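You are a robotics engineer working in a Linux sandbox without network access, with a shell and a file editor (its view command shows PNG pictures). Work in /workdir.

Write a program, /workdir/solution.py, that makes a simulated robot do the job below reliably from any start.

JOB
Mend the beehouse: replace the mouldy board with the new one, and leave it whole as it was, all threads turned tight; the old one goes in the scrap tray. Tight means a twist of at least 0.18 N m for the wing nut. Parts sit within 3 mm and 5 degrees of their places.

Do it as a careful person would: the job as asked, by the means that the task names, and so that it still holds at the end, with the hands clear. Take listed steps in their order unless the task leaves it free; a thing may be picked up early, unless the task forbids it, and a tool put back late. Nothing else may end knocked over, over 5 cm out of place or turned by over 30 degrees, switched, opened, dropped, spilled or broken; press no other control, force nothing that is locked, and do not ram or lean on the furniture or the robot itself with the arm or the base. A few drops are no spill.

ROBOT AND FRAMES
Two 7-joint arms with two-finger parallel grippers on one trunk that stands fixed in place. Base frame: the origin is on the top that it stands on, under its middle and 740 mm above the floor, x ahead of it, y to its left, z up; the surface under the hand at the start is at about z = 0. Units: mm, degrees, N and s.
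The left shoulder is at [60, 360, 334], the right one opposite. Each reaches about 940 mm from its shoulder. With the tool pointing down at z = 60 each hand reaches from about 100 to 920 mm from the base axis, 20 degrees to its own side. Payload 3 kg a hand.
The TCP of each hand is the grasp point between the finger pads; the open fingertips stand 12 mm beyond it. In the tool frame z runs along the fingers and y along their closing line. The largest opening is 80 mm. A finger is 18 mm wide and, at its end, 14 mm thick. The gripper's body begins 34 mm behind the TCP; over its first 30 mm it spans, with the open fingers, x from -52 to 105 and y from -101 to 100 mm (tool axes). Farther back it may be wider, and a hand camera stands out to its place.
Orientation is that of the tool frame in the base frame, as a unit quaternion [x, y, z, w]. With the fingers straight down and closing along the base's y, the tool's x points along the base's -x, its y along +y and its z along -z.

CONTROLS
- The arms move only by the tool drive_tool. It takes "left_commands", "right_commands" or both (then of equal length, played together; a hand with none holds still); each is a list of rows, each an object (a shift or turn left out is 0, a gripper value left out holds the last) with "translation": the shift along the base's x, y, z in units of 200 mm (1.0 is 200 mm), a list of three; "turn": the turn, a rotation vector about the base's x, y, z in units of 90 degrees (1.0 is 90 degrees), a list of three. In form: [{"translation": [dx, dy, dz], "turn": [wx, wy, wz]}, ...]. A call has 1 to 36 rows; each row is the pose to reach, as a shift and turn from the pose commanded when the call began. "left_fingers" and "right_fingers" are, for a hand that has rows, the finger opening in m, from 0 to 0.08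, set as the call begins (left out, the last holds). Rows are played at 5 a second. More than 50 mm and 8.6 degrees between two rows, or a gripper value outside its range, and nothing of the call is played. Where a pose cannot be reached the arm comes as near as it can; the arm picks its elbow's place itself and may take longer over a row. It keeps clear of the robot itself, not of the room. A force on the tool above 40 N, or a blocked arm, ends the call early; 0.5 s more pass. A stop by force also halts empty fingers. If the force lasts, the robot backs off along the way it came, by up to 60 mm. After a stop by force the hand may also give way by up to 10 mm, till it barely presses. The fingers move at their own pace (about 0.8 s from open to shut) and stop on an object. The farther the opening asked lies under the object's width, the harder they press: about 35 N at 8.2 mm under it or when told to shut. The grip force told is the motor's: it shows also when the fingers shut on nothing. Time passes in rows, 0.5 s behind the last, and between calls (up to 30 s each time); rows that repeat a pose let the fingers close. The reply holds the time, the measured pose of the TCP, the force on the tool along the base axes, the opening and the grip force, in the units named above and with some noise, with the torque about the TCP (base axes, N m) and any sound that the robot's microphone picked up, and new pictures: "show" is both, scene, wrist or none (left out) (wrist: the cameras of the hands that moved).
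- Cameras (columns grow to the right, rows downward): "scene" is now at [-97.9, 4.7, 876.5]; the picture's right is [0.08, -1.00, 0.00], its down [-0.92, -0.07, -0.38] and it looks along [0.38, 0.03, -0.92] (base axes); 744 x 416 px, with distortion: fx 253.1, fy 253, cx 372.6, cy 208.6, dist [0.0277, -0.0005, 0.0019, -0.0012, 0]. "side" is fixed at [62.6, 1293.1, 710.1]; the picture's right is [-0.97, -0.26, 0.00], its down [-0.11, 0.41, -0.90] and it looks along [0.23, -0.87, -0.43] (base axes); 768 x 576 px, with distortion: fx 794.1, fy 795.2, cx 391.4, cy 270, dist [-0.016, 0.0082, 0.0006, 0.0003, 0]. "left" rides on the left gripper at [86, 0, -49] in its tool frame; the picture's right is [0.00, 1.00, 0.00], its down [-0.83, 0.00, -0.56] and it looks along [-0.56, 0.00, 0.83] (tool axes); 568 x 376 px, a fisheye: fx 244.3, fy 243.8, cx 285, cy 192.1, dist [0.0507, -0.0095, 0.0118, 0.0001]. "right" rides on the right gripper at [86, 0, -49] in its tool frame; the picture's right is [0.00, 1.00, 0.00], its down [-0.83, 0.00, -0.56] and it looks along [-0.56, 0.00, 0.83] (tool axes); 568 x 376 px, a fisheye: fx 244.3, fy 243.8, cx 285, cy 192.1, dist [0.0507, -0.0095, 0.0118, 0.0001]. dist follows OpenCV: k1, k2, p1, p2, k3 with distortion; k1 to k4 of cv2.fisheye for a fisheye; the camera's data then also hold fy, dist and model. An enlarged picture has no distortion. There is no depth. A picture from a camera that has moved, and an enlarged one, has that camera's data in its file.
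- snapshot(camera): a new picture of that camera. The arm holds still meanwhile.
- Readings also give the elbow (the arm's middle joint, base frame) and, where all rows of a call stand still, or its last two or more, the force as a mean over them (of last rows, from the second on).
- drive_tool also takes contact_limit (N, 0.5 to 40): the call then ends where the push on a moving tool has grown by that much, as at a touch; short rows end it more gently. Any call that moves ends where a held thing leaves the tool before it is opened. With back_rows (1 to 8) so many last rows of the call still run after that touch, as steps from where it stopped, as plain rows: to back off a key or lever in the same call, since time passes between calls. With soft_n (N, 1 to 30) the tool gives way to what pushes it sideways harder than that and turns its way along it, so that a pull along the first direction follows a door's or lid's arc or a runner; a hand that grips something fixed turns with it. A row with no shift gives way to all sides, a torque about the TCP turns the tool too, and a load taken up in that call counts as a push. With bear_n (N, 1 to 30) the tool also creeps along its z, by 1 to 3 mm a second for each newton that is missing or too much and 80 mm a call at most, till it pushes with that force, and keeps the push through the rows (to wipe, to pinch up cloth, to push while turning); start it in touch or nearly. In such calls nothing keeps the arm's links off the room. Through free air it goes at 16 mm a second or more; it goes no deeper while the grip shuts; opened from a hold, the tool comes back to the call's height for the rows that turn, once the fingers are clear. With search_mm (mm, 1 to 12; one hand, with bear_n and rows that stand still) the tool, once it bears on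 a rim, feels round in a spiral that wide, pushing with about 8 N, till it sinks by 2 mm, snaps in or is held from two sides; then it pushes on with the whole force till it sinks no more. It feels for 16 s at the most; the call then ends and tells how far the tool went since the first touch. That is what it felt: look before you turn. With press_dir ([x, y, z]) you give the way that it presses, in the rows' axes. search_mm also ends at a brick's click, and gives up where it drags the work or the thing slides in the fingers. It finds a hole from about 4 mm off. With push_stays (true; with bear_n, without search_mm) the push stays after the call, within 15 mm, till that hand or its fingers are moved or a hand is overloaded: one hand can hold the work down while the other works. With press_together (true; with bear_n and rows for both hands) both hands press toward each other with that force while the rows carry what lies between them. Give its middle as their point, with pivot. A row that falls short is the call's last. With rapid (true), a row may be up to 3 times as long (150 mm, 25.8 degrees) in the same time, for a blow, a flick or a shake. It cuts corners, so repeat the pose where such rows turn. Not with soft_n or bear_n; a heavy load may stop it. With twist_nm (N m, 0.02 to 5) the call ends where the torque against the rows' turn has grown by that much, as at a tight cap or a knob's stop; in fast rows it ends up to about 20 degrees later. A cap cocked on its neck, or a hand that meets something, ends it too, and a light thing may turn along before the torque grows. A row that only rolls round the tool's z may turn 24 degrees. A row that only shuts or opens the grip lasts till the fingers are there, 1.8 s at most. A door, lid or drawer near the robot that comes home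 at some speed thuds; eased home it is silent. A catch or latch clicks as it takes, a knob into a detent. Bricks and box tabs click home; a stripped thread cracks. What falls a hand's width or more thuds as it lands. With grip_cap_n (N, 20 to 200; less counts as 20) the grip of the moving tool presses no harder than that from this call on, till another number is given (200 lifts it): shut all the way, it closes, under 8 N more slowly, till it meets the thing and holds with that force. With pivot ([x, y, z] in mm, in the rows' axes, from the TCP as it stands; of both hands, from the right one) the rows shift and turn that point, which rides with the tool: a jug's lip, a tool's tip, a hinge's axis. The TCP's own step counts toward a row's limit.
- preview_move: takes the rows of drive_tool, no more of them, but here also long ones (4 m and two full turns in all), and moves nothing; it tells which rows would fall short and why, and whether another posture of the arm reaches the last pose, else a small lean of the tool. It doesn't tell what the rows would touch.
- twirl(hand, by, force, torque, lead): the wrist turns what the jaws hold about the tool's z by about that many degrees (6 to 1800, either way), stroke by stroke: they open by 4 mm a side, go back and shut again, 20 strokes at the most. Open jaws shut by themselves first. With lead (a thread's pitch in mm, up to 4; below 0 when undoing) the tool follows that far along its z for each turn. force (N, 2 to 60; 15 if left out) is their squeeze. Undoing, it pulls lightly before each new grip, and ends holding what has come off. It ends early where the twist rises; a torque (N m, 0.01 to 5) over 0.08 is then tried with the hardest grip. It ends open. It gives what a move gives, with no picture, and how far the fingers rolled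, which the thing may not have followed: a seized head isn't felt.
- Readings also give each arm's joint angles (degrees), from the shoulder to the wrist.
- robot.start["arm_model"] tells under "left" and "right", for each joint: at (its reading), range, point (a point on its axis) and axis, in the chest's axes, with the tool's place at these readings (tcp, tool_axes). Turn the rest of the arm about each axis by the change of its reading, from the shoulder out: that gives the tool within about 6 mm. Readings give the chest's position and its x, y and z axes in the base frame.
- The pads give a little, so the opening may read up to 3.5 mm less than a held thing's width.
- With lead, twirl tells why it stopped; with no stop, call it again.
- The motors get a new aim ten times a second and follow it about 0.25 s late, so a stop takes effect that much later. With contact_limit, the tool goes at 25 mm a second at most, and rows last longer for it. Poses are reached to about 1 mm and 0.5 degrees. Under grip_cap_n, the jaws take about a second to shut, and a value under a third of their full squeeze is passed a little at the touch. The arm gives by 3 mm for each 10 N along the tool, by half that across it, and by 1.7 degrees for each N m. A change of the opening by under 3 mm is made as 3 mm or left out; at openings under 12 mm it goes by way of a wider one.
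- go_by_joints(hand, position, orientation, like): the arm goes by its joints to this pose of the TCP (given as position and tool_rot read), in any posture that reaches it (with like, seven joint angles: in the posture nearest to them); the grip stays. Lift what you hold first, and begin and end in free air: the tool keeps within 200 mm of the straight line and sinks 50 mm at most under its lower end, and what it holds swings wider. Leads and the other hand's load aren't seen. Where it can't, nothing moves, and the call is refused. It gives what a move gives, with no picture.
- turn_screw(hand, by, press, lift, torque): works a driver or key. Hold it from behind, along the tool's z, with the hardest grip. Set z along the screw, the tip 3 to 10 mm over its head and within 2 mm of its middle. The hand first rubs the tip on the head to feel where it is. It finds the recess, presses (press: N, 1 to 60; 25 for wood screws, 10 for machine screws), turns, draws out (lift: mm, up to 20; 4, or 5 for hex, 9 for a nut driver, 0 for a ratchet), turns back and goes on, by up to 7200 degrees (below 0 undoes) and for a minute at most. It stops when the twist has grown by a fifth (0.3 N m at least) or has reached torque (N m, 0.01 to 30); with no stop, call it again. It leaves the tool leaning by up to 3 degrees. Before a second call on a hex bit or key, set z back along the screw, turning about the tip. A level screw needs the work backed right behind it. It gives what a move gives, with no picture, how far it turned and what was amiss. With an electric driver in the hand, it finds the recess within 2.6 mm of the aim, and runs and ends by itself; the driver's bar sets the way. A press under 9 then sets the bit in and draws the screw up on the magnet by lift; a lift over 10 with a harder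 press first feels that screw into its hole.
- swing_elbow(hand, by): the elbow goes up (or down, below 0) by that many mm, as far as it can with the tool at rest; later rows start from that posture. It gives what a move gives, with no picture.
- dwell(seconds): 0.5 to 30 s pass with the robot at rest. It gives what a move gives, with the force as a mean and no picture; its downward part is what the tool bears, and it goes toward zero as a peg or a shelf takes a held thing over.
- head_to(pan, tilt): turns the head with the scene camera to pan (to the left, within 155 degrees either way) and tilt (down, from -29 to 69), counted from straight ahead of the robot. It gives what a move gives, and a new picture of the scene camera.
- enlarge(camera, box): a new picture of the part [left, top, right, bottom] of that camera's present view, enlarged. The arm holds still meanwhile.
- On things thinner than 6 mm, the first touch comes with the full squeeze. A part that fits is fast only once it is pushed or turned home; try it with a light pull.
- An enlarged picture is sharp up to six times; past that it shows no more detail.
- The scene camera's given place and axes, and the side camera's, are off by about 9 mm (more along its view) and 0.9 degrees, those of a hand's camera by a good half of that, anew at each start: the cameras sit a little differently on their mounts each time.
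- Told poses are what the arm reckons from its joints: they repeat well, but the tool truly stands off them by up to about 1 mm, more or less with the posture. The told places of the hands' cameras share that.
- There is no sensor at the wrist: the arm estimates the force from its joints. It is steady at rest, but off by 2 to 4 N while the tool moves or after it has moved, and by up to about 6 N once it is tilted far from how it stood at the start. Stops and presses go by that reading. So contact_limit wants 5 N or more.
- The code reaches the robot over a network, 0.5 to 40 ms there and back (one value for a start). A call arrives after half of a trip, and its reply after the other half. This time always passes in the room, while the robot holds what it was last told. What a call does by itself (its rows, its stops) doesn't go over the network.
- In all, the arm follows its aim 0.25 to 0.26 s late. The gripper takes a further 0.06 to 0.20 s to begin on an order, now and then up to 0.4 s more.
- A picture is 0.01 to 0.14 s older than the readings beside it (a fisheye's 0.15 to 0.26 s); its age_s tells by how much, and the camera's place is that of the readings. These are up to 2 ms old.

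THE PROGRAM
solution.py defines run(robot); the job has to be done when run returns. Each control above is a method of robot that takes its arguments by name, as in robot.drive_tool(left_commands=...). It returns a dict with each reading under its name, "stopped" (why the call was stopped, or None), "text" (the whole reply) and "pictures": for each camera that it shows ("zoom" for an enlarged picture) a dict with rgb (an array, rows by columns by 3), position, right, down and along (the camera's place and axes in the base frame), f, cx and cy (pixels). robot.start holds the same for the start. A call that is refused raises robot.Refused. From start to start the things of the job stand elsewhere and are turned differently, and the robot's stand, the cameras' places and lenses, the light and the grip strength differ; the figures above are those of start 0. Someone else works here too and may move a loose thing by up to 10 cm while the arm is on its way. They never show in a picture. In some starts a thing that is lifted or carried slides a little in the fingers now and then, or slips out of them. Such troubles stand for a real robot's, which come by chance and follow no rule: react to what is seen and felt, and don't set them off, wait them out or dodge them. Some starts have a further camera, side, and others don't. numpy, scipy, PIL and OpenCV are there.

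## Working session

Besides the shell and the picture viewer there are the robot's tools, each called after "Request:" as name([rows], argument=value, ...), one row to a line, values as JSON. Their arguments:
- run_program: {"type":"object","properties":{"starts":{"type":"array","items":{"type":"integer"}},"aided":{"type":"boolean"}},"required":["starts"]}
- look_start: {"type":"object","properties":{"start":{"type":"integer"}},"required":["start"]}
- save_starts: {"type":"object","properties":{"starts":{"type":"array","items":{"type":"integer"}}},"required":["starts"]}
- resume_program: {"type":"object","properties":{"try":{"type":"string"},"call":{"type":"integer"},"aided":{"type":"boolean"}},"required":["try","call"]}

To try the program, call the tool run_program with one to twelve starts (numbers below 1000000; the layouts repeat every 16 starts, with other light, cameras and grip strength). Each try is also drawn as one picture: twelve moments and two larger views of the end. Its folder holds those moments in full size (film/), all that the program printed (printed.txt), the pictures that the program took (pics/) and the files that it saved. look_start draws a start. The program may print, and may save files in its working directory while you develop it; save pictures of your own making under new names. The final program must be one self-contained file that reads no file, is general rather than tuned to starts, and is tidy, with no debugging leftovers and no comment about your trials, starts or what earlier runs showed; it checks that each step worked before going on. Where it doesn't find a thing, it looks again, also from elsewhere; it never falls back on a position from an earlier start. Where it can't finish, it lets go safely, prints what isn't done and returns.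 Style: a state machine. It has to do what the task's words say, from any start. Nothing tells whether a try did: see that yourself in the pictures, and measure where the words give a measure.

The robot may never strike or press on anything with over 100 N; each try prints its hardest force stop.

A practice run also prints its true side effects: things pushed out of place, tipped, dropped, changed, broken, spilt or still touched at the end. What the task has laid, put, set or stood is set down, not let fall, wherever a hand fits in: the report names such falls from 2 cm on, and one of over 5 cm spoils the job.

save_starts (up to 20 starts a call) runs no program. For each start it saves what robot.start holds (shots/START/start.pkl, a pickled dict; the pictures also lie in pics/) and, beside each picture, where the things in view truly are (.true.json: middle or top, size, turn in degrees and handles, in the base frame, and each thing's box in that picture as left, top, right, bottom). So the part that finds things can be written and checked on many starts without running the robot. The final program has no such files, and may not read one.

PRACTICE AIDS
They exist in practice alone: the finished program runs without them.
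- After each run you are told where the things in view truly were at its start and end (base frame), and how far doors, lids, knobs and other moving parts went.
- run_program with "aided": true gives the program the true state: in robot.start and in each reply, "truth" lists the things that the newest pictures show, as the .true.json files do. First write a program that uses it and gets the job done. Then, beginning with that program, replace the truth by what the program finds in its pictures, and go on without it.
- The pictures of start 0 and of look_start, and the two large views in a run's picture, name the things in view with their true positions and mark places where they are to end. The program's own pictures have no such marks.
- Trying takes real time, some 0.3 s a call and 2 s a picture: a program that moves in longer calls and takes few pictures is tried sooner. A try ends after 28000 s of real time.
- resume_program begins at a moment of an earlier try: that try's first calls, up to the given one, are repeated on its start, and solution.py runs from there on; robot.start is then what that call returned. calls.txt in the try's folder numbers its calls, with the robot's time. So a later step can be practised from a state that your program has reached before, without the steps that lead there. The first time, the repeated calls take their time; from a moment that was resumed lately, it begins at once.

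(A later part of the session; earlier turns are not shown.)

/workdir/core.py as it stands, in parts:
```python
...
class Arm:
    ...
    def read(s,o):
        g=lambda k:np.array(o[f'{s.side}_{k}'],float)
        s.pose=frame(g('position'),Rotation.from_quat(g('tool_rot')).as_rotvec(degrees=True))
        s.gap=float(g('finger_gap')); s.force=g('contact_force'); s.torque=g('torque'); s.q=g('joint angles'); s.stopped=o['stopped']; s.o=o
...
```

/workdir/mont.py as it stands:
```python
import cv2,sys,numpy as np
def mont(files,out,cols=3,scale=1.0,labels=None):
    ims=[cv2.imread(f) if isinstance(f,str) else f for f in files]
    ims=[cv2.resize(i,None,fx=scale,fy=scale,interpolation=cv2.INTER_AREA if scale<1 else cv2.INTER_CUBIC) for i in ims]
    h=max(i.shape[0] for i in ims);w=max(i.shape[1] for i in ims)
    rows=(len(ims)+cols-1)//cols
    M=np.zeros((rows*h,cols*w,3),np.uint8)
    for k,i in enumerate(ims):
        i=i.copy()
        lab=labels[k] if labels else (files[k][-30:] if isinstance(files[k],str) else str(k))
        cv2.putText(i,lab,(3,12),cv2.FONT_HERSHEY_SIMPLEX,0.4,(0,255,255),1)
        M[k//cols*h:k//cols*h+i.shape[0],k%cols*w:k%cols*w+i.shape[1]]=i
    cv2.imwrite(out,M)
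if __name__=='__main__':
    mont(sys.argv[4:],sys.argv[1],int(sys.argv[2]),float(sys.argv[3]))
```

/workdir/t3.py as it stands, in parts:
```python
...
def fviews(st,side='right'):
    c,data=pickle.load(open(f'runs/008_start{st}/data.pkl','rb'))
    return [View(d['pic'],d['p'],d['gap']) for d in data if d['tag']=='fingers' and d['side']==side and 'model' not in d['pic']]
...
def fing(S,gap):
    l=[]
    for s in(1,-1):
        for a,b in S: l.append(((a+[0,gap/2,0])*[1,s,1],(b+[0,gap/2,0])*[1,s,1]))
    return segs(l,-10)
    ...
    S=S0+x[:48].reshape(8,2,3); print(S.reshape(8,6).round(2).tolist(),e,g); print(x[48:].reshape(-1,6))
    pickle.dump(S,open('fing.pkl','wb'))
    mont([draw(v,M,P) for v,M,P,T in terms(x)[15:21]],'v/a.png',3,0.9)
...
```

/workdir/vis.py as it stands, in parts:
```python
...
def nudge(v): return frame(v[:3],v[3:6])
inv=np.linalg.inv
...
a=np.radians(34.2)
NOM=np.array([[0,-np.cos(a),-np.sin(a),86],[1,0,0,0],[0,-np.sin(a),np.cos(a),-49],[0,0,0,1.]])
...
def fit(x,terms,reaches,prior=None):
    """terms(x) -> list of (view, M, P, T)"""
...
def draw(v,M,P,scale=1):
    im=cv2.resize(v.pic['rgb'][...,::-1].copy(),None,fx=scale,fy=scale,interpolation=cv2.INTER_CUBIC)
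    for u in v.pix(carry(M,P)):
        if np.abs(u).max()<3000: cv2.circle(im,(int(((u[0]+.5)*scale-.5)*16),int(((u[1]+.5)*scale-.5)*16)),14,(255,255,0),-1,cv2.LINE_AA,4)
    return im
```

```bash
cd /workdir && cat > tq.py <<'E'
import re,sys
for l in open(sys.argv[1]):
    if 'SHOT' in l: print('  ',[m for m in re.findall(r"\('(?:wing nut|slate foot)', ([^)]*)\)",l)][1:])
    elif l.startswith('k'): print(l.split()[6],l.split('Tz')[1].split()[0],l.split(' g ')[1].split()[0],l.split(']')[-1].strip()[:80],end=' ')
    elif 'dh' in l: print('dh',l.split()[1],end=' | ')
    else: print(l.strip()[:300])
E
python3 tq.py runs/012_start11/log.txt
```

```text
131.1 -0.12 34.9  dh 0.48 | 121.1 -0.09 34.9  dh 0.49 | 111.2 -0.03 34.9  dh 0.6 |    ['[331.0, 220.0, 158.0], -155.0, 0', '[286.0, 220.0, 81.0], -90.0, 0']
101.4 -0.07 34.9  dh 0.85 | 91.5 -0.03 34.9  dh 0.87 | 81.4 0.03 34.9  dh 0.81 |    ['[331.0, 220.0, 157.0], 176.0, 0', '[286.0, 220.0, 81.0], -90.0, 0']
71.3 0.16 34.9  dh 0.7 | 61.2 0.10 34.9  dh 0.59 | 51.4 0.06 34.9  dh 0.85 |    ['[331.0, 220.0, 157.0], 146.0, 0', '[286.0, 220.0, 81.0], -90.0, 0']
41.5 0.11 34.9  dh 0.88 | 31.6 0.16 34.9  dh 0.98 | 21.3 0.16 34.9  dh 0.72 |    ['[331.0, 220.0, 157.0], 116.0, 0', '[286.0, 220.0, 81.0], -90.0, 0']
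605.0 r [331.3 220.5 161.9] -158.9 e[0.3 0.5 0.6] F[-1 1 -0] Tz -0.11 g 48.1 j7 -132 el[172 -170 575]
606.5 r [331.0 220.0 161.9] -158.8 e[0.0 0.0 0.6] F[-0 0 0] Tz -0.25 g 34.7 j7 -132 el[172 -170 575]
-168.5 0.28 34.6  dh 0.89 | -179.4 -0.14 33.5  dh -0.02 | 170.1 -0.38 20.2  dh -0.46 |    ['[330.0, 222.0, 157.0], 126.0, 0', '[285.0, 222.0, 81.0], -89.0, 0']
160.7 0.08 13.1  dh 0.07 | 151.6 0.20 13.3  dh 1.03 | 141.2 0.12 13.9  dh 0.62 |    ['[330.0, 221.0, 157.0], 133.0, 0', '[285.0, 220.0, 81.0], -89.0, 0']
131.2 -0.07 13.9  dh 0.63 | 120.9 -0.20 13.7  dh 0.33 | 111.1 0.04 13.1  dh 0.5 |    ['[330.0, 221.0, 157.0], 133.0, 0', '[285.0, 220.0, 81.0], -89.0, 0']
101.8 0.07 13.3  dh 1.18 | 91.8 0.28 13.3  dh 1.19 | 82.1 0.65 14.0  dh 1.54 |    ['[331.0, 221.0, 157.0], 113.0, 0', '[286.0, 221.0, 81.0], -90.0, 0']
71.7 0.51 13.9  dh 1.11 | 61.7 0.56 13.9  dh 1.16 | 52.0 0.49 13.9  dh 1.36 |    ['[331.0, 220.0, 157.0], 83.0, 0', '[292.0, 243.0, 81.0], -120.0, 0']
41.9 0.34 13.9  dh 1.35 | 31.8 0.34 13.9  dh 1.2 | 21.6 0.32 13.9  dh 0.97 |    ['[332.0, 220.0, 157.0], 52.0, 0', '[310.0, 259.0, 81.0], -151.0, 0']
628.3 r [330.9 220.5 161.5] -158.6 e[-0.1 0.5 0.7] F[-0 -1 -1] Tz -0.09 g 47.9 j7 -132 el[174 -172 575]
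630.0 r [331.4 220.3 161.7] -158.4 e[0.4 0.3 0.9] F[1 1 -1] Tz 0.45 g 13.9 j7 -132 el[175 -172 575]
-168.2 0.45 13.9  dh 1.23 | -178.4 0.26 13.9  dh 1.01 | 171.7 0.43 13.9  dh 1.15 |    ['[331.0, 220.0, 157.0], 22.0, 0', '[332.0, 265.0, 81.0], 179.0, 0']
161.8 0.47 13.9  dh 1.22 | 151.8 0.29 13.9  dh 1.17 | 141.8 0.32 13.9  dh 1.23 |    ['[331.0, 220.0, 157.0], -8.0, 0', '[354.0, 259.0, 81.0], 149.0, 0']
131.9 0.72 13.9  dh 1.36 | 121.6 0.32 13.9  dh 1.0 | 111.8 0.54 13.7  dh 1.17 |    ['[332.0, 220.0, 157.0], -38.0, 0', '[371.0, 242.0, 81.0], 119.0, 0']
101.8 0.47 13.9  dh 1.18 | 91.8 0.47 13.7  dh 1.19 | 81.9 0.49 13.7  dh 1.29 |    ['[332.0, 220.0, 157.0], -68.0, 0', '[377.0, 219.0, 81.0], 89.0, 0']
71.6 0.27 13.9  dh 1.02 | 61.7 0.32 13.9  dh 1.1 | 51.8 0.32 13.9  dh 1.21 |    ['[332.0, 219.0, 157.0], -98.0, 0', '[370.0, 196.0, 81.0], 59.0, 0']
41.8 0.58 13.9  dh 1.24 | 31.6 0.38 13.9  dh 0.98 | 21.7 0.25 13.7  dh 1.08 |    ['[332.0, 219.0, 157.0], -128.0, 0', '[354.0, 180.0, 81.0], 29.0, 0']
650.6 r [331.0 219.9 161.4] -158.8 e[0.0 -0.1 1.1] F[-1 -1 -2] Tz -0.01 g 47.7 j7 -132 el[172 -170 575]
652.3 r [331.3 219.9 162.2] -158.2 e[0.3 -0.1 1.9] F[-0 -2 -0] Tz 0.43 g 13.7 j7 -133 el[172 -171 575]
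654.0 r [331.3 219.9 162.2] -159.3 e[0.3 -0.1 1.9] F[-1 -0 -1] Tz -0.13 g 49.7 j7 -132 el[172 -171 575]
   ['[332.0, 220.0, 157.0], -128.0, 0', '[354.0, 180.0, 81.0], 29.0, 0']
```

```bash
cd /workdir
grep -c crack runs/012_start11/log.txt; grep -o "stopped in row 13.*" runs/010_start1/log.txt | head -2; python3 - <<'E'
import pickle,cv2
from mont import mont
ims=[];lab=[]
D=pickle.load(open(f'runs/010_start5/data.pkl','rb'))
print([d['tag'] for d in D])
seen=set()
for d in D:
    if d['tag'] in('nut','pre roof','held roof','house','pre green','pre mouldy','held mouldy','overtray','pre new','beside new','over new','down orange') and d['tag'] not in seen:
        seen.add(d['tag']); ims.append(d['pic']['rgb'][:,30:-30,::-1].copy()); lab.append(f"{d['tag']}")
mont(ims,'v/a.png',4,1.0,lab)
E
```

```text
0
stopped in row 13 (right hand): the held thing left the tool; the commanded pose is now the measured one 
['fingers', 'survey', 'nut', 'nutheld', 'nutdown', 'nut', 'nutheld', 'nutdown', 'pre roof', 'grip roof', 'held roof', 'down roof', 'house', 'pre orange', 'grip orange', 'held orange', 'down orange', 'house', 'pre green', 'grip green', 'held green', 'down green', 'house', 'pre mouldy', 'grip mouldy', 'held mouldy', 'overtray', 'down tray', 'pre new', 'grip new', 'held new', 'beside new', 'over new', 'on new', 'pre green', 'grip green', 'held green', 'beside green', 'over green', 'on green', 'pre orange', 'grip orange', 'held orange', 'beside orange', 'over orange', 'on orange', 'pre roof', 'grip roof', 'beside roof', 'over roof', 'on roof', 'pre nut', 'grip nut', 'over nut', 'nut done', 'pre nut', 'grip nut', 'over nut', 'nut done']
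```

View /workdir/v/a.png

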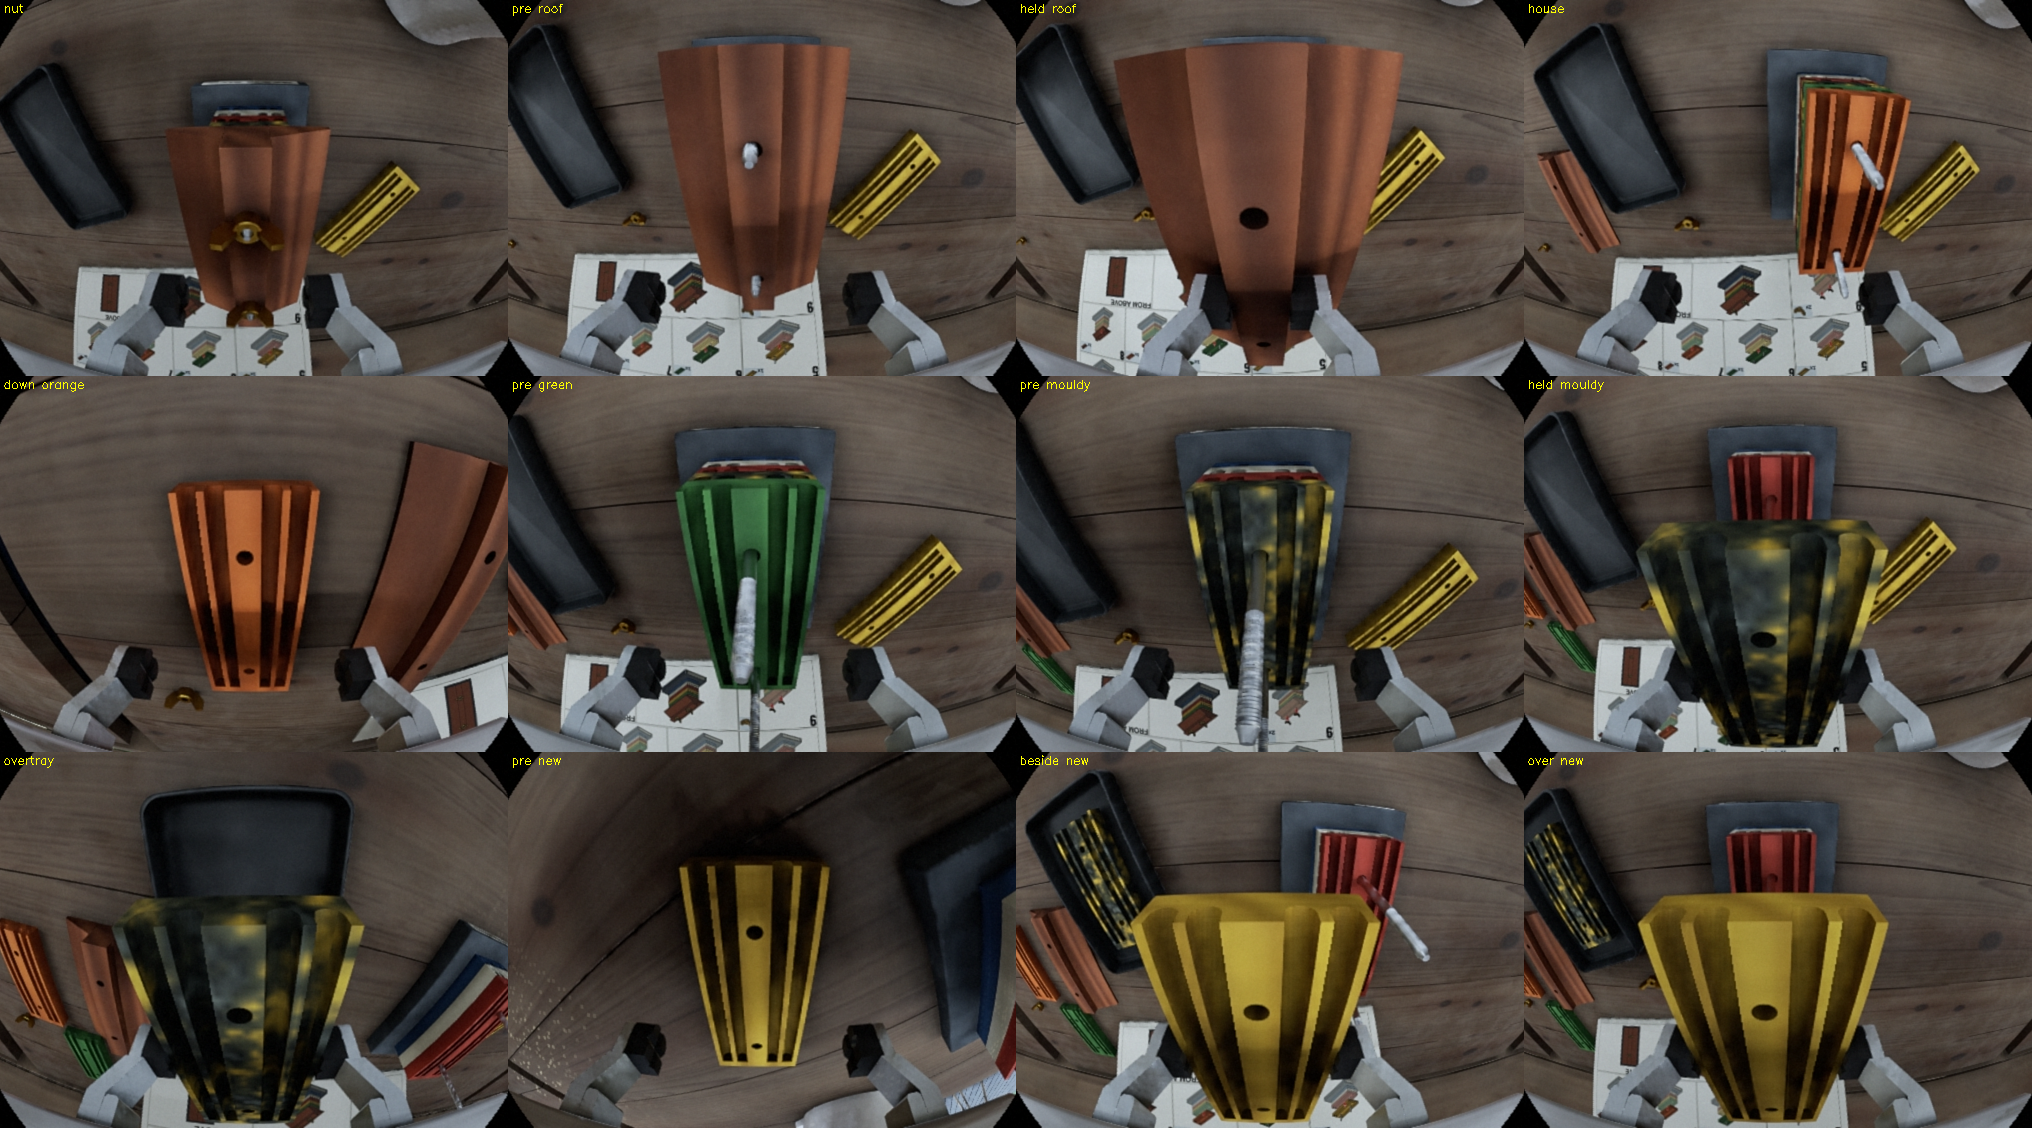

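```bash
cd /workdir && python3 - <<'E'
import json,glob
for i in range(16):
    T={}
    for f in glob.glob(f'shots/{i}/pics/*.true.json'):
        for t in json.load(open(f))['things']: T[t['name']]=t
    print(i,[(n.split()[0],t['centre'][2]) for n,t in T.items() if 'board' in n], T['leaflet']['centre'][:2],T['leaflet']['yaw'],[n for n in T if not any(k in n for k in('board','roof','nut','tray','leaflet','foot'))])
E
cat > t4.py <<'E'
from vis import *
import pickle
from mont import mont
np.set_printoptions(precision=2,suppress=True,linewidth=170)
cal=pickle.load(open('cal.pkl','rb'))
from t3 import fviews,fing
S0=np.array([[(10.7,8.1,6.1),(10.8,8.05,-6.2)],[(10.7,13.2,6),(10.7,13.2,-6.3)],[(10.9,14.2,-7.6),(12.3,22.7,-22.5)],[(10.5,25.1,-24.4),(10.6,25,-31)],
 [(10,6.7,-7.5),(-4.5,6.7,-7.5)],[(-6.5,7.25,-8.6),(-7.3,12.5,-17.8)],[(-6.3,1.4,-7.1),(-6.3,5.9,-7.1)],[(8.7,2,9.2),(9.6,11,8.7)]])
sts=list(cal); VV={s:[v for v in fviews(s) if abs(v.gap-30)>5] for s in sts}
def terms(x):
    S=S0+x[:48].reshape(8,2,3); m={}
    out=[]
    for i,s in enumerate(sts):
        M=inv(NOM@nudge(cal[s][:6]))
        for v in VV[s]:
            if v.gap not in m: m[v.gap]=fing(S,v.gap)
            out.append((v,M,*m[v.gap]))
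    return out
x=np.zeros(48)
x,e,g,sol=fit(x,terms,[5,4,3,2,2],lambda y:np.repeat(y[:48]*.1,30))
S=S0+x[:48].reshape(8,2,3); print(S.reshape(8,6).round(2).tolist(),e,g)
pickle.dump(S,open('fing.pkl','wb'))
T=terms(x)
mont([draw(v,M,P) for v,M,P,T in [T[0],T[5],T[6],T[8],T[12],T[20]]],'v/a.png',3,1)
print({s:cal[s][:6] for s in cal})
E
python3 t4.py
```

```text
0 [('blue', 30.0), ('white', 46.0), ('red', 62.0), ('new', 8.0), ('green', 94.0), ('orange', 110.0), ('mouldy', 78.0)] [600.0, 98.0] -88.0 []
1 [('blue', 30.0), ('white', 46.0), ('red', 62.0), ('new', 8.0), ('green', 94.0), ('orange', 110.0), ('mouldy', 78.0)] [583.0, 154.0] -90.0 []
2 [('blue', 30.0), ('white', 46.0), ('red', 62.0), ('new', 8.0), ('green', 94.0), ('orange', 110.0), ('mouldy', 78.0)] [577.0, 0.0] -88.0 []
3 [('blue', 30.0), ('white', 46.0), ('red', 62.0), ('new', 8.0), ('green', 94.0), ('orange', 110.0), ('mouldy', 78.0)] [604.0, 224.0] -91.0 []
4 [('blue', 30.0), ('white', 46.0), ('red', 62.0), ('new', 8.0), ('green', 94.0), ('orange', 110.0), ('mouldy', 78.0)] [572.0, 89.0] -79.0 []
5 [('blue', 30.0), ('white', 46.0), ('red', 62.0), ('new', 8.0), ('green', 94.0), ('orange', 110.0), ('mouldy', 78.0)] [570.0, 48.0] -84.0 []
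6 [('blue', 30.0), ('white', 46.0), ('red', 62.0), ('new', 8.0), ('green', 94.0), ('orange', 110.0), ('mouldy', 78.0)] [504.0, 89.0] -89.0 []
7 [('blue', 30.0), ('white', 46.0), ('red', 62.0), ('new', 8.0), ('green', 94.0), ('orange', 110.0), ('mouldy', 78.0)] [577.0, 78.0] -85.0 []
8 [('blue', 30.0), ('white', 46.0), ('red', 62.0), ('new', 8.0), ('green', 94.0), ('orange', 110.0), ('mouldy', 78.0)] [555.0, 70.0] -84.0 []
9 [('blue', 30.0), ('white', 46.0), ('red', 62.0), ('new', 8.0), ('green', 94.0), ('orange', 110.0), ('mouldy', 78.0)] [528.0, 94.0] -74.0 []
10 [('blue', 30.0), ('white', 46.0), ('red', 62.0), ('new', 8.0), ('green', 94.0), ('orange', 110.0), ('mouldy', 78.0)] [611.0, 217.0] -102.0 []
11 [('blue', 30.0), ('white', 46.0), ('red', 62.0), ('new', 8.0), ('green', 94.0), ('orange', 110.0), ('mouldy', 78.0)] [596.0, 206.0] -94.0 []
12 [('blue', 30.0), ('white', 46.0), ('red', 62.0), ('new', 8.0), ('green', 94.0), ('orange', 110.0), ('mouldy', 78.0)] [585.0, 155.0] -74.0 []
13 [('blue', 30.0), ('white', 46.0), ('red', 62.0), ('new', 8.0), ('green', 94.0), ('orange', 110.0), ('mouldy', 78.0)] [589.0, 198.0] -92.0 []
14 [('blue', 30.0), ('white', 46.0), ('red', 62.0), ('new', 8.0), ('green', 94.0), ('orange', 110.0), ('mouldy', 78.0)] [549.0, 165.0] -85.0 []
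15 [('blue', 30.0), ('white', 46.0), ('red', 62.0), ('new', 8.0), ('green', 94.0), ('orange', 110.0), ('mouldy', 78.0)] [571.0, 181.0] -101.0 []
[[10.75, 8.07, 6.1, 10.68, 8.06, -6.2], [10.87, 12.86, 6.0, 10.87, 12.92, -6.3], [11.07, 14.14, -7.62, 12.48, 22.69, -22.49], [11.02, 24.65, -24.4, 11.01, 24.68, -31.0], [10.0, 6.67, -7.49, -4.5, 6.67, -7.52], [-6.39, 7.2, -8.64, -7.27, 12.54, -17.78], [-8.3, 1.43, -6.09, -8.28, 5.92, -6.22], [6.36, 2.28, 11.03, 7.3, 11.28, 10.53]] 0.48893302617130585 0.40859375
{4: array([-2.04,  2.08,  0.51, -0.42, -0.23,  0.17]), 5: array([ 5.03, -2.63,  0.06, -0.46, -0.12,  0.11]), 9: array([-0.58, -0.16, -0.38, -0.13,  0.34,  0.08]), 11: array([ 0.54, -0.68, 10.82,  0.  , -0.12,  0.46]), 13: array([-2.84,  5.68, -5.43,  0.02, -0.19,  0.29]), 14: array([ 0.12,  0.88, -3.08,  0.12,  0.16, -0.02])}
```

View /workdir/v/a.png

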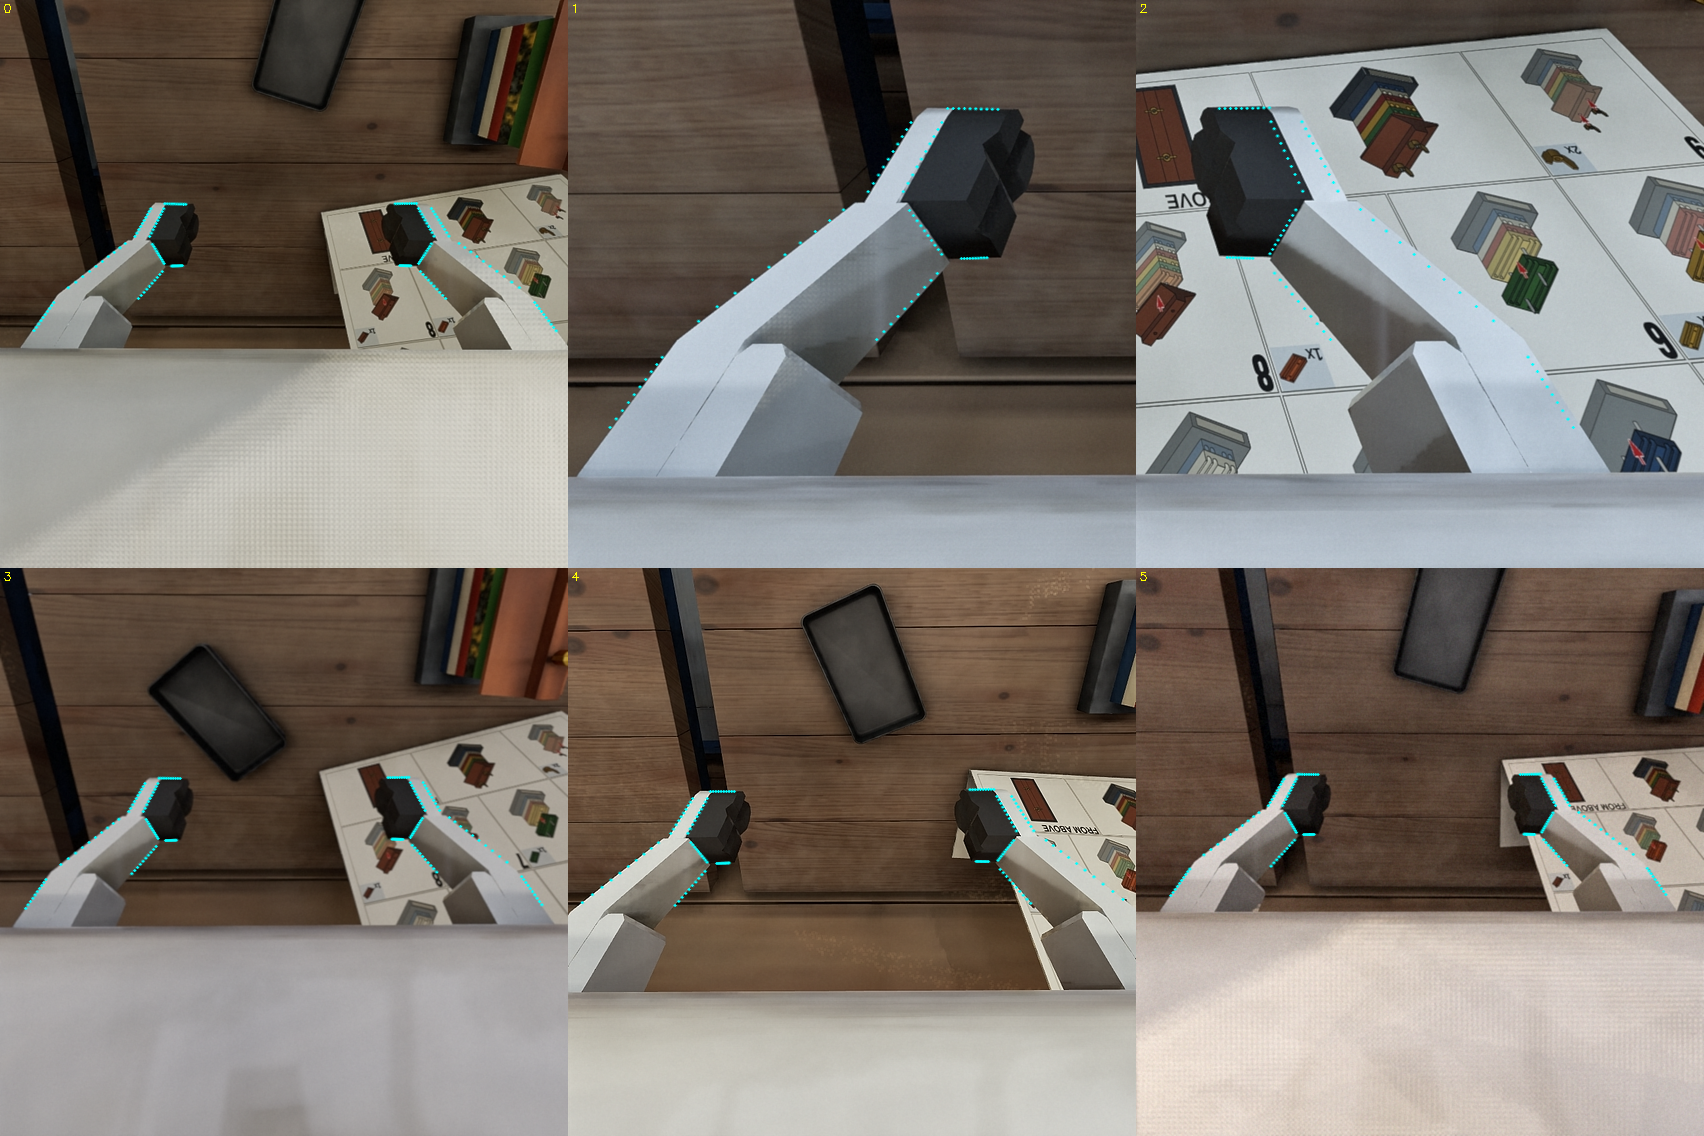

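```bash
cd /workdir && mkdir -p src && cat > src/a_geometry.py <<'E'
import cv2
import numpy as np
from scipy.spatial.transform import Rotation

# ---------------------------------------------------------------- geometry
# Poses are 4 x 4 matrices; lengths are in mm and angles in degrees.

inv = np.linalg.inv
norm = np.linalg.norm


def frame(place=(0, 0, 0), turn=(0, 0, 0)):
    pose = np.eye(4)
    pose[:3, :3] = cv2.Rodrigues(np.radians(np.array(turn, float)))[0]
    pose[:3, 3] = place
    return pose


def flat(x=0, y=0, z=0, yaw=0):
    return frame((x, y, z), (0, 0, yaw))


def nudge(v):
    return frame(v[:3], v[3:6])


def raised(pose, by):
    return flat(z=by) @ pose


def at_height(pose, z):
    return raised(pose, z - pose[2, 3])


def carry(pose, points):
    return np.asarray(points, float) @ pose[:3, :3].T + pose[:3, 3]


def turn_of(pose):
    return Rotation.from_matrix(pose[:3, :3]).as_rotvec(degrees=True)


def heading(pose):
    return np.degrees(np.arctan2(-pose[0, 1], pose[1, 1]))


def wrap(angle, period=360):
    return (angle + period / 2) % period - period / 2


def apart(a, b):
    return norm(a[:2, 3] - b[:2, 3])


def grip(x=0, y=0, z=0, yaw=0, lean=0):
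    """Tool pointing down. At yaw 0 its camera is on the -x side; a positive lean lifts the camera's side."""
    return flat(x, y, z, yaw) @ frame(turn=(0, 180 + lean, 0))


def steps(limit, step):
    return np.arange(-limit, limit + 1e-6, step)


def grid(*axes):
    return np.stack(np.meshgrid(*axes, indexing='ij'), -1).reshape(-1, len(axes)).astype(float)


def block(x, y, z, pose=np.eye(4)):
    """A box as (pose of its middle, half sizes), from its ranges along the axes of `pose`."""
    ranges = np.array([r if np.ndim(r) else (-r, r) for r in (x, y, z)], float)
    return pose @ frame(ranges.mean(1)), np.ptp(ranges, axis=1) / 2


def moved(pose, blocks):
    return [(pose @ middle, half) for middle, half in blocks]


def distance(blocks, points):
    """Distance of each point from the nearest of the boxes."""
    gaps = [norm(np.maximum(np.abs((points - m[:3, 3]) @ m[:3, :3]) - half, 0), axis=1) for m, half in blocks]
    return np.min(gaps, axis=0)


def hidden(blocks, eye, points):
    """Which points lie behind one of the boxes, seen from `eye`."""
    behind = np.zeros(len(points), bool)
    for middle, half in blocks:
        start = (eye - middle[:3, 3]) @ middle[:3, :3]
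        ray = (points - eye) @ middle[:3, :3] + 1e-9
        near, far = (-(half - .3) - start) / ray, (half - .3 - start) / ray
        enter, leave = np.minimum(near, far).max(1), np.maximum(near, far).min(1)
        behind |= (enter < leave) & (enter < 1) & (enter > 0)
    return behind


def lines(ends, step=4.0):
    """Points along straight edges, as rows of place and direction."""
    rows = []
    for a, b in np.array(ends, float):
        count = max(2, round(norm(b - a) / step))
        share = (np.arange(count)[:, None] + .5) / count
        rows.append(np.hstack([a + share * (b - a), np.tile((b - a) / norm(b - a), (count, 1))]))
    return np.vstack(rows)


def circle(x, y, z, radius, count=12):
    angle = np.arange(count) * 2 * np.pi / count
    c, s, zero = np.cos(angle), np.sin(angle), np.zeros(count)
    return np.stack([x + radius * c, y + radius * s, z + zero, -s, c, zero], 1)


def outline(x, y, z, step=4.0, corner=0):
    ends = [((s * x, corner - y, z), (s * x, y - corner, z)) for s in (1, -1)]
    return lines(ends + [((corner - x, s * y, z), (x - corner, s * y, z)) for s in (1, -1)], step)


def mirrored(edges, axis):
    flip = np.ones(6)
    flip[[axis, axis + 3]] = -1
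    return np.vstack([edges, edges * flip])


def carried(pose, edges):
    return np.hstack([carry(pose, edges[:, :3]), edges[:, 3:] @ pose[:3, :3].T])


def flanks(x, radius, low, high, eye, step=2.0):
    """The two contour lines of an upright cylinder, seen from `eye`."""
    towards = np.array([eye[0] - x, eye[1]])
    side = radius * np.array([-towards[1], towards[0]]) / (norm(towards) + 1e-9)
    return lines([((x + u, v, low), (x + u, v, high)) for u, v in (side, -side)], step)
E
cat > src/b_vision.py <<'E'
# ---------------------------------------------------------------- pictures

CAMERA = frame((86, 0, -49), (0, -34.2, 0)) @ flat(yaw=90)
DIRECTIONS = 12


class View:
    """One picture of a hand camera, with the pose of the tool and of the camera."""

    def __init__(self, picture, place, gap, mount):
        self.picture, self.gap = picture, gap
        axes = np.stack([picture['right'], picture['down'], picture['along']], 1)
        self.tool = frame(place)
        self.tool[:3, :3] = Rotation.from_matrix(axes @ CAMERA[:3, :3].T).as_matrix()
        self.set_mount(mount)
        rgb = picture['rgb'].astype(np.float32) / 255
        self.image = cv2.GaussianBlur(np.sqrt(rgb + .02), (0, 0), .7)
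        self.logs = np.log(cv2.GaussianBlur(rgb, (0, 0), 1.0) + .012)
        self.ridges = {}

    def set_mount(self, mount):
        self.camera = self.tool @ mount
        self.eye = self.camera[:3, 3]

    def pixels(self, points, camera=None):
        camera = self.camera if camera is None else camera
        p = self.picture
        x, y, z = np.moveaxis((points - camera[:3, 3]) @ camera[:3, :3], -1, 0)
        if p.get('model') == 'fisheye':
            radius = np.hypot(x, y) + 1e-9
            angle = np.minimum(np.arctan2(radius, z), 1.6)
            scale = angle * np.polyval([*p['dist'][3::-1], 1], angle * angle) / radius
        else:
            scale = 1 / np.maximum(z, 1e-3)
        return np.stack([p['cx'] + p['f'] * scale * x, p['cy'] + p.get('fy', p['f']) * scale * y], -1)

    def frames(self, uv):
        """Which pixels lie inside the picture and its lens circle."""
        height, width = self.image.shape[:2]
        inside = (uv > 3).all(-1) & (uv < (width - 4, height - 4)).all(-1)
        if self.picture.get('model') == 'fisheye':
            inside &= norm(uv - (self.picture['cx'], self.picture['cy']), axis=-1) < 272
        return inside

    def sees(self, points, blocks):
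        return self.frames(self.pixels(points)) & ~hidden(blocks, self.eye, points)

    def sample(self, image, uv):
        """Values of `image` (rows, columns, ...) at the nearest pixels."""
        height, width = image.shape[:2]
        return image[np.clip(uv[..., 1] + .5, 0, height - 1).astype(int), np.clip(uv[..., 0] + .5, 0, width - 1).astype(int)]

    def normals(self, edges, camera=None):
        uv = self.pixels(edges[:, :3], camera)
        along = self.pixels(edges[:, :3] + .1 * edges[:, 3:], camera) - uv
        return uv, along[:, ::-1] * (1, -1) / (norm(along, axis=1)[:, None] + 1e-9)

    def edge_map(self, blur):
        """How clearly there is an edge across each of a few directions, 0 to 1, per pixel."""
        if blur not in self.ridges:
            dx, dy = (cv2.Scharr(self.image, -1, *order, scale=1 / 16) for order in ((1, 0), (0, 1)))
            angles = np.arange(DIRECTIONS) * np.pi / DIRECTIONS
            slope = np.stack([norm(dx * np.float32(np.cos(a)) + dy * np.float32(np.sin(a)), axis=2) for a in angles], -1)
            slope = np.maximum(slope - np.roll(slope, DIRECTIONS // 2, -1) - .006, 0)
            self.ridges[blur] = cv2.GaussianBlur(slope / (slope + .05), (0, 0), blur)
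        return self.ridges[blur]

    def support(self, edges, shifts, blur, camera=None):
        """Mean edge strength under the model, for each shift of it."""
        normal = self.normals(edges, camera)[1]
        way = np.round(np.arctan2(normal[:, 1], normal[:, 0]) * DIRECTIONS / np.pi).astype(int) % DIRECTIONS
        strength = self.edge_map(blur)
        uv = self.pixels(edges[:, :3] + shifts[:, None], camera)
        uv = np.clip(uv + .5, 0, (strength.shape[1] - 1, strength.shape[0] - 1)).astype(int)
        return strength[uv[..., 1], uv[..., 0], way].mean(1)

    def nearest_edges(self, edges, reach, camera=None):
        """For each model point the best picture edge within `reach` pixels: place, normal and weight."""
        uv, normal = self.normals(edges, camera)
        offsets = steps(reach + 1, .5)
        spots = (uv[:, None, None] + offsets[:, None, None] * normal[:, None, None]
                 + steps(1.5, 1.5)[:, None] * (normal[:, ::-1] * (-1, 1))[:, None, None])
        spots = spots.astype(np.float32).reshape(len(uv), -1, 2)
        profile = cv2.remap(self.image, spots, None, cv2.INTER_CUBIC, borderMode=cv2.BORDER_REPLICATE)
        profile = profile.reshape(len(uv), -1, 3, 3).mean(2)
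        slope = norm(profile[:, 2:] - profile[:, :-2], axis=2)
        before, here, after, offsets = slope[:, :-2], slope[:, 1:-1], slope[:, 2:], offsets[2:-2]
        merit = np.sqrt(here) * ((here >= before) & (here > after)) * np.exp(-.7 * (offsets / reach) ** 2)
        best = np.arange(len(uv)), merit.argmax(1)
        bend = np.minimum(before[best] - 2 * here[best] + after[best], -1e-9)
        offset = offsets[best[1]] + np.clip(.25 * (before[best] - after[best]) / bend, -.5, .5)
        weight = (merit[best] > 0) * self.frames(uv) * np.clip((here[best] - .008) / .03, 0, 1)
        return uv + offset[:, None] * normal, normal, weight


def fit_edges(model, spread, reaches):
    """Fits parameters, each with a prior `spread` about zero, to the picture edges.

    model(x) lists (view, camera pose, edges). Returns x and the share of edge points that were met.
    """
    x = np.zeros(len(spread))
    prior = np.diag(1 / np.square(spread, dtype=float))
    for reach in reaches:
        found = [view.nearest_edges(edges, reach, camera) for view, camera, edges in model(x)]
        weight = np.concatenate([f[2] for f in found])

        def misses(y):
            return np.concatenate([((view.pixels(edges[:, :3], camera) - uv) * normal).sum(1)
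                                   for (view, camera, edges), (uv, normal, _) in zip(model(y), found)])

        miss = misses(x)
        slopes = np.stack([(misses(x + .01 * e) - miss) / .01 for e in np.eye(len(x))], 1)
        for tolerance in (reach / 2, reach / 3, reach / 4):
            trust = weight / (1 + (miss / tolerance) ** 2)
            step = -np.linalg.solve(slopes.T * trust @ slopes + prior, slopes.T @ (trust * miss) + prior @ x)
            x, miss = x + step, miss + slopes @ step
    return x, np.mean((np.abs(miss) < .8) & (weight > .25))
E
cat > off.py <<'E'
import glob,pickle,sys,time
for f in sorted(glob.glob('/workdir/src/[a-d]_*.py')): exec(compile(open(f).read(),f,'exec'))
from mont import mont
np.set_printoptions(precision=2,suppress=True,linewidth=190)
def load(run):
    D=pickle.load(open(f'/workdir/runs/{run}/data.pkl','rb'))
    return D[1] if isinstance(D,tuple) else D
def mk(d,mount=CAMERA): return View(d['pic'],d['p'],d['gap'],mount)
def draw(v,E,scale=1,im=None,col=(255,255,0),camera=None):
    if im is None: im=cv2.resize(v.picture['rgb'][...,::-1].copy(),None,fx=scale,fy=scale,interpolation=cv2.INTER_CUBIC)
    for u in v.pixels(E[:,:3],camera):
        if np.abs(u).max()<3000: cv2.circle(im,(int(((u[0]+.5)*scale-.5)*16),int(((u[1]+.5)*scale-.5)*16)),12,col,-1,cv2.LINE_AA,4)
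    return im
def ortho(v,pose,hx,hy,res=.25,tick=10):
    g=grid(steps(hy,res)[::-1],steps(hx,res))[:,::-1]; n=len(steps(hy,res))
    uv=v.pixels(carry(pose,np.c_[g,0*g[:,0]])).reshape(n,-1,2).astype(np.float32)
    im=cv2.remap(v.picture['rgb'][...,::-1].copy(),uv,None,cv2.INTER_CUBIC)
    im=(255*(im/255)**.7).astype(np.uint8)
    for x in np.arange(-(hx//tick)*tick,hx,tick):
        for y in np.arange(-(hy//tick)*tick,hy,tick):
            cv2.drawMarker(im,(round((x+hx)/res),round((hy-y)/res)),(255,255,0) if x and y else (0,0,255),cv2.MARKER_CROSS,3)
    return im
E
cat > t5.py <<'E'
from off import *
import vis
print(np.abs(CAMERA-vis.NOM).max())
cal=pickle.load(open('cal.pkl','rb'))
S0=np.array([[(10.7,8.1,6.1),(10.7,8.05,-6.2)],[(10.9,12.9,6),(10.9,12.9,-6.3)],[(11.1,14.1,-7.6),(12.5,22.7,-22.5)],[(11,24.65,-24.4),(11,24.65,-31)],
 [(10,6.7,-7.5),(-4.5,6.7,-7.5)],[(-6.4,7.2,-8.6),(-7.3,12.5,-17.8)],[(-8.3,1.4,-6.1),(-8.3,5.9,-6.2)],[(8.5,2,9.5),(9,11,9.3)]])
def seg(S,n=8):
    t=(np.arange(n)[:,None]+.5)/n
    return np.vstack([np.hstack([a+t*(b-a),np.tile((b-a)/norm(b-a),(n,1))]) for a,b in S])
V=[];idx=[]
for k,s in enumerate(cal):
    for d in load(f'008_start{s}'):
        if d['side']=='right' and 'model' not in d['pic'] and d['tag']=='fingers' and d['gap']>70: V.append(mk(d,CAMERA@nudge(cal[s][:6]))); idx.append(k)
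        
def model(x):
    E=seg(S0+x[:48].reshape(8,2,3)); body=lines([((18+x[48],-60,-36+x[49]),(18+x[48],60,-36+x[49]))],10)
    out=[]
    for v,k in zip(V,idx):
        e=carried(flat(y=v.gap/2+x[50+k]),E)
        out.append((v,v.camera,carried(v.tool,np.vstack([mirrored(e,1),body]))))
    return out
x,g=fit_edges(model,[1]*48+[3,3]+[.2]*6,[12,10,6,5,4,3,3,2,2])
print((S0+x[:48].reshape(8,2,3)).round(1).tolist(),x[48:],g)
mont([draw(v,E) for v,c,E in [model(x)[i] for i in (0,4,5,9,12,15)]],'v/a.png',3,1)
E
python3 t5.py
```

```text
6.123233995736766e-17
[[[10.2, 8.4, 6.1], [10.3, 8.3, -6.2]], [[10.5, 13.1, 6.0], [10.4, 13.2, -6.3]], [[11.0, 14.1, -7.6], [12.5, 22.7, -22.5]], [[10.9, 24.8, -24.4], [10.8, 24.8, -31.0]], [[10.0, 7.1, -7.0], [-4.5, 7.2, -7.0]], [[-6.9, 7.4, -8.4], [-7.8, 12.8, -17.6]], [[-8.0, 1.4, -6.2], [-8.1, 5.9, -6.3]], [[7.5, 2.1, 10.2], [8.0, 11.1, 10.0]]] [-3.55  1.21  0.2  -0.27 -0.02  0.09  0.1   0.02] 0.45674603174603173
```

View /workdir/v/a.png

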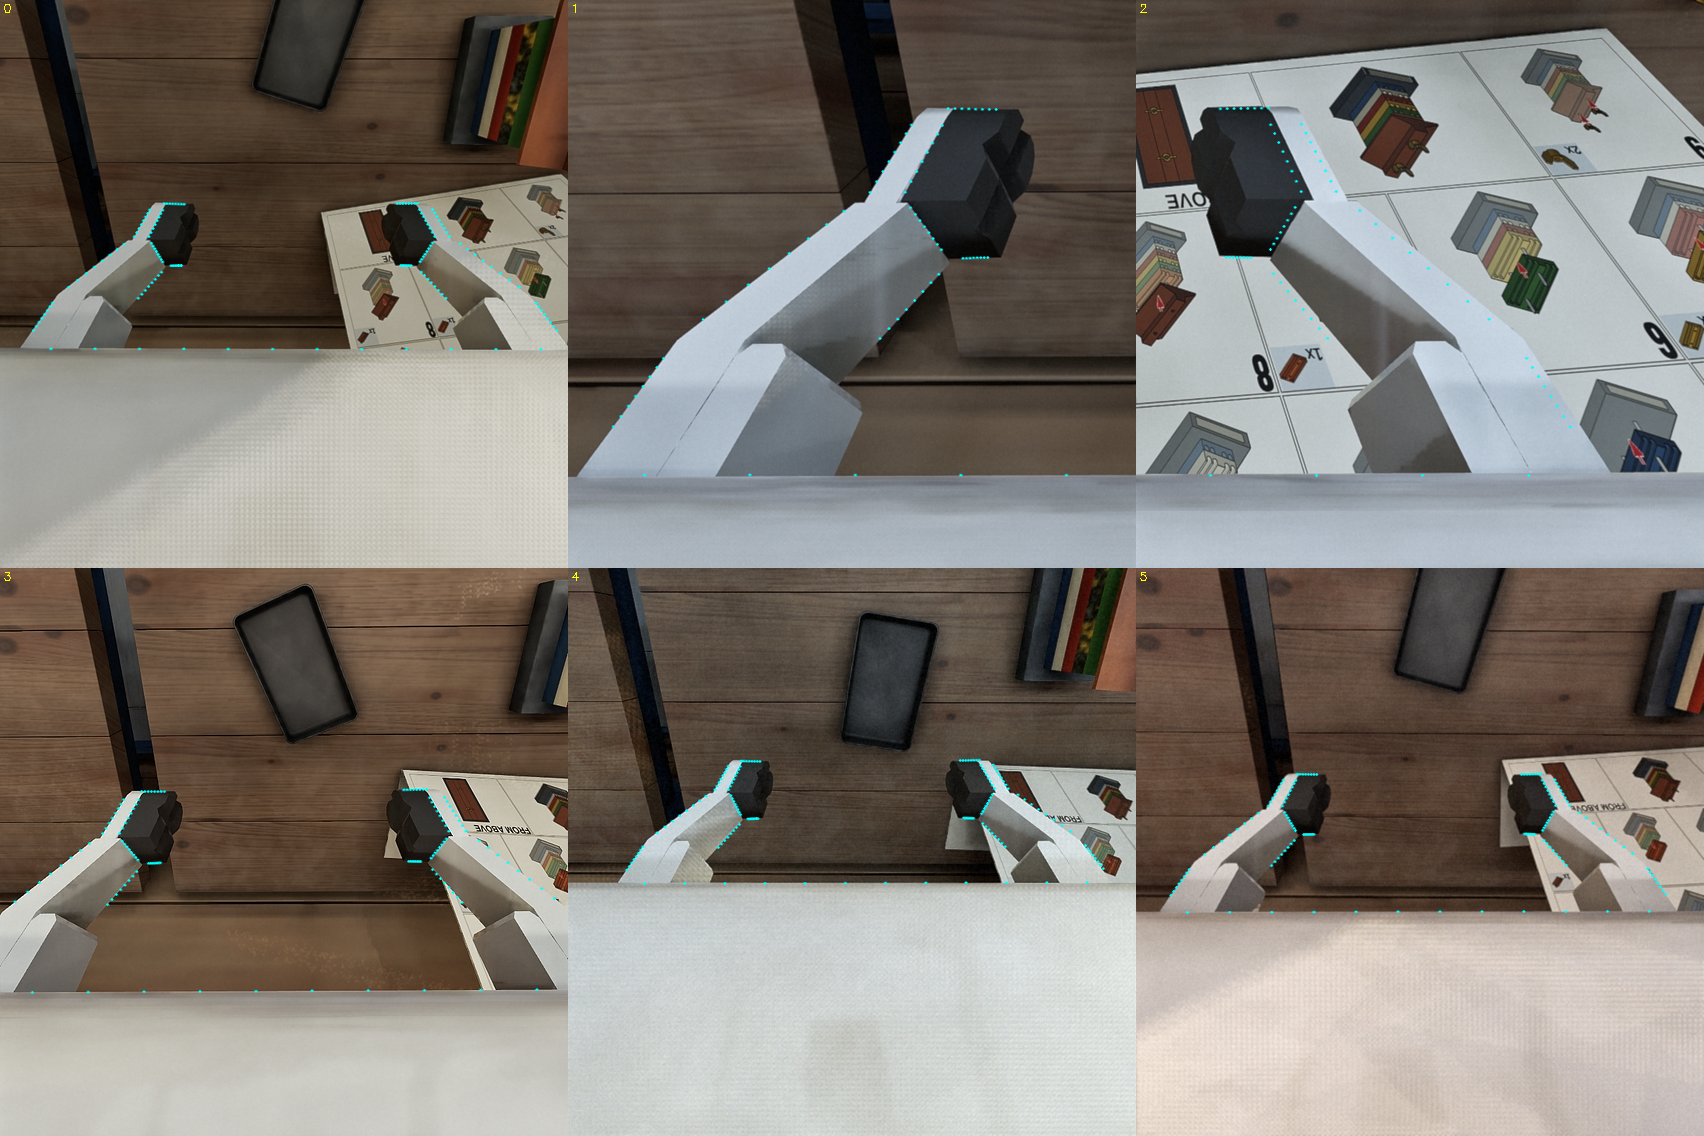

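```bash
cd /workdir && python3 - <<'E'
s=open('t5.py').read()
s=s.replace("carried(v.tool,np.vstack([mirrored(e,1),body]))","carried(v.tool@frame(x[56+3*k:59+3*k]),np.vstack([mirrored(e,1),body]))").replace("[.2]*6,","[.1]*6+[.1]*18,")
open('t5.py','w').write(s)
E
python3 t5.py
```

```text
6.123233995736766e-17
[[[10.8, 8.1, 6.1], [10.8, 8.1, -6.2]], [[10.6, 13.0, 6.0], [10.6, 13.1, -6.3]], [[10.7, 14.5, -7.4], [12.1, 23.1, -22.3]], [[10.9, 24.9, -24.4], [10.8, 24.9, -31.0]], [[10.0, 6.8, -7.3], [-4.5, 6.8, -7.4]], [[-7.3, 7.7, -8.2], [-8.2, 13.1, -17.3]], [[-7.3, 1.4, -6.5], [-7.4, 5.9, -6.5]], [[8.0, 2.1, 9.8], [8.9, 11.0, 9.4]]] [-2.93  1.1   0.    0.1  -0.05  0.01 -0.04  0.    0.1  -0.13 -0.    0.11  0.51  0.07 -0.13 -0.07 -0.05  0.02  0.13  0.06 -0.06 -0.17 -0.03 -0.06  0.03 -0.04] 0.5488095238095239
```

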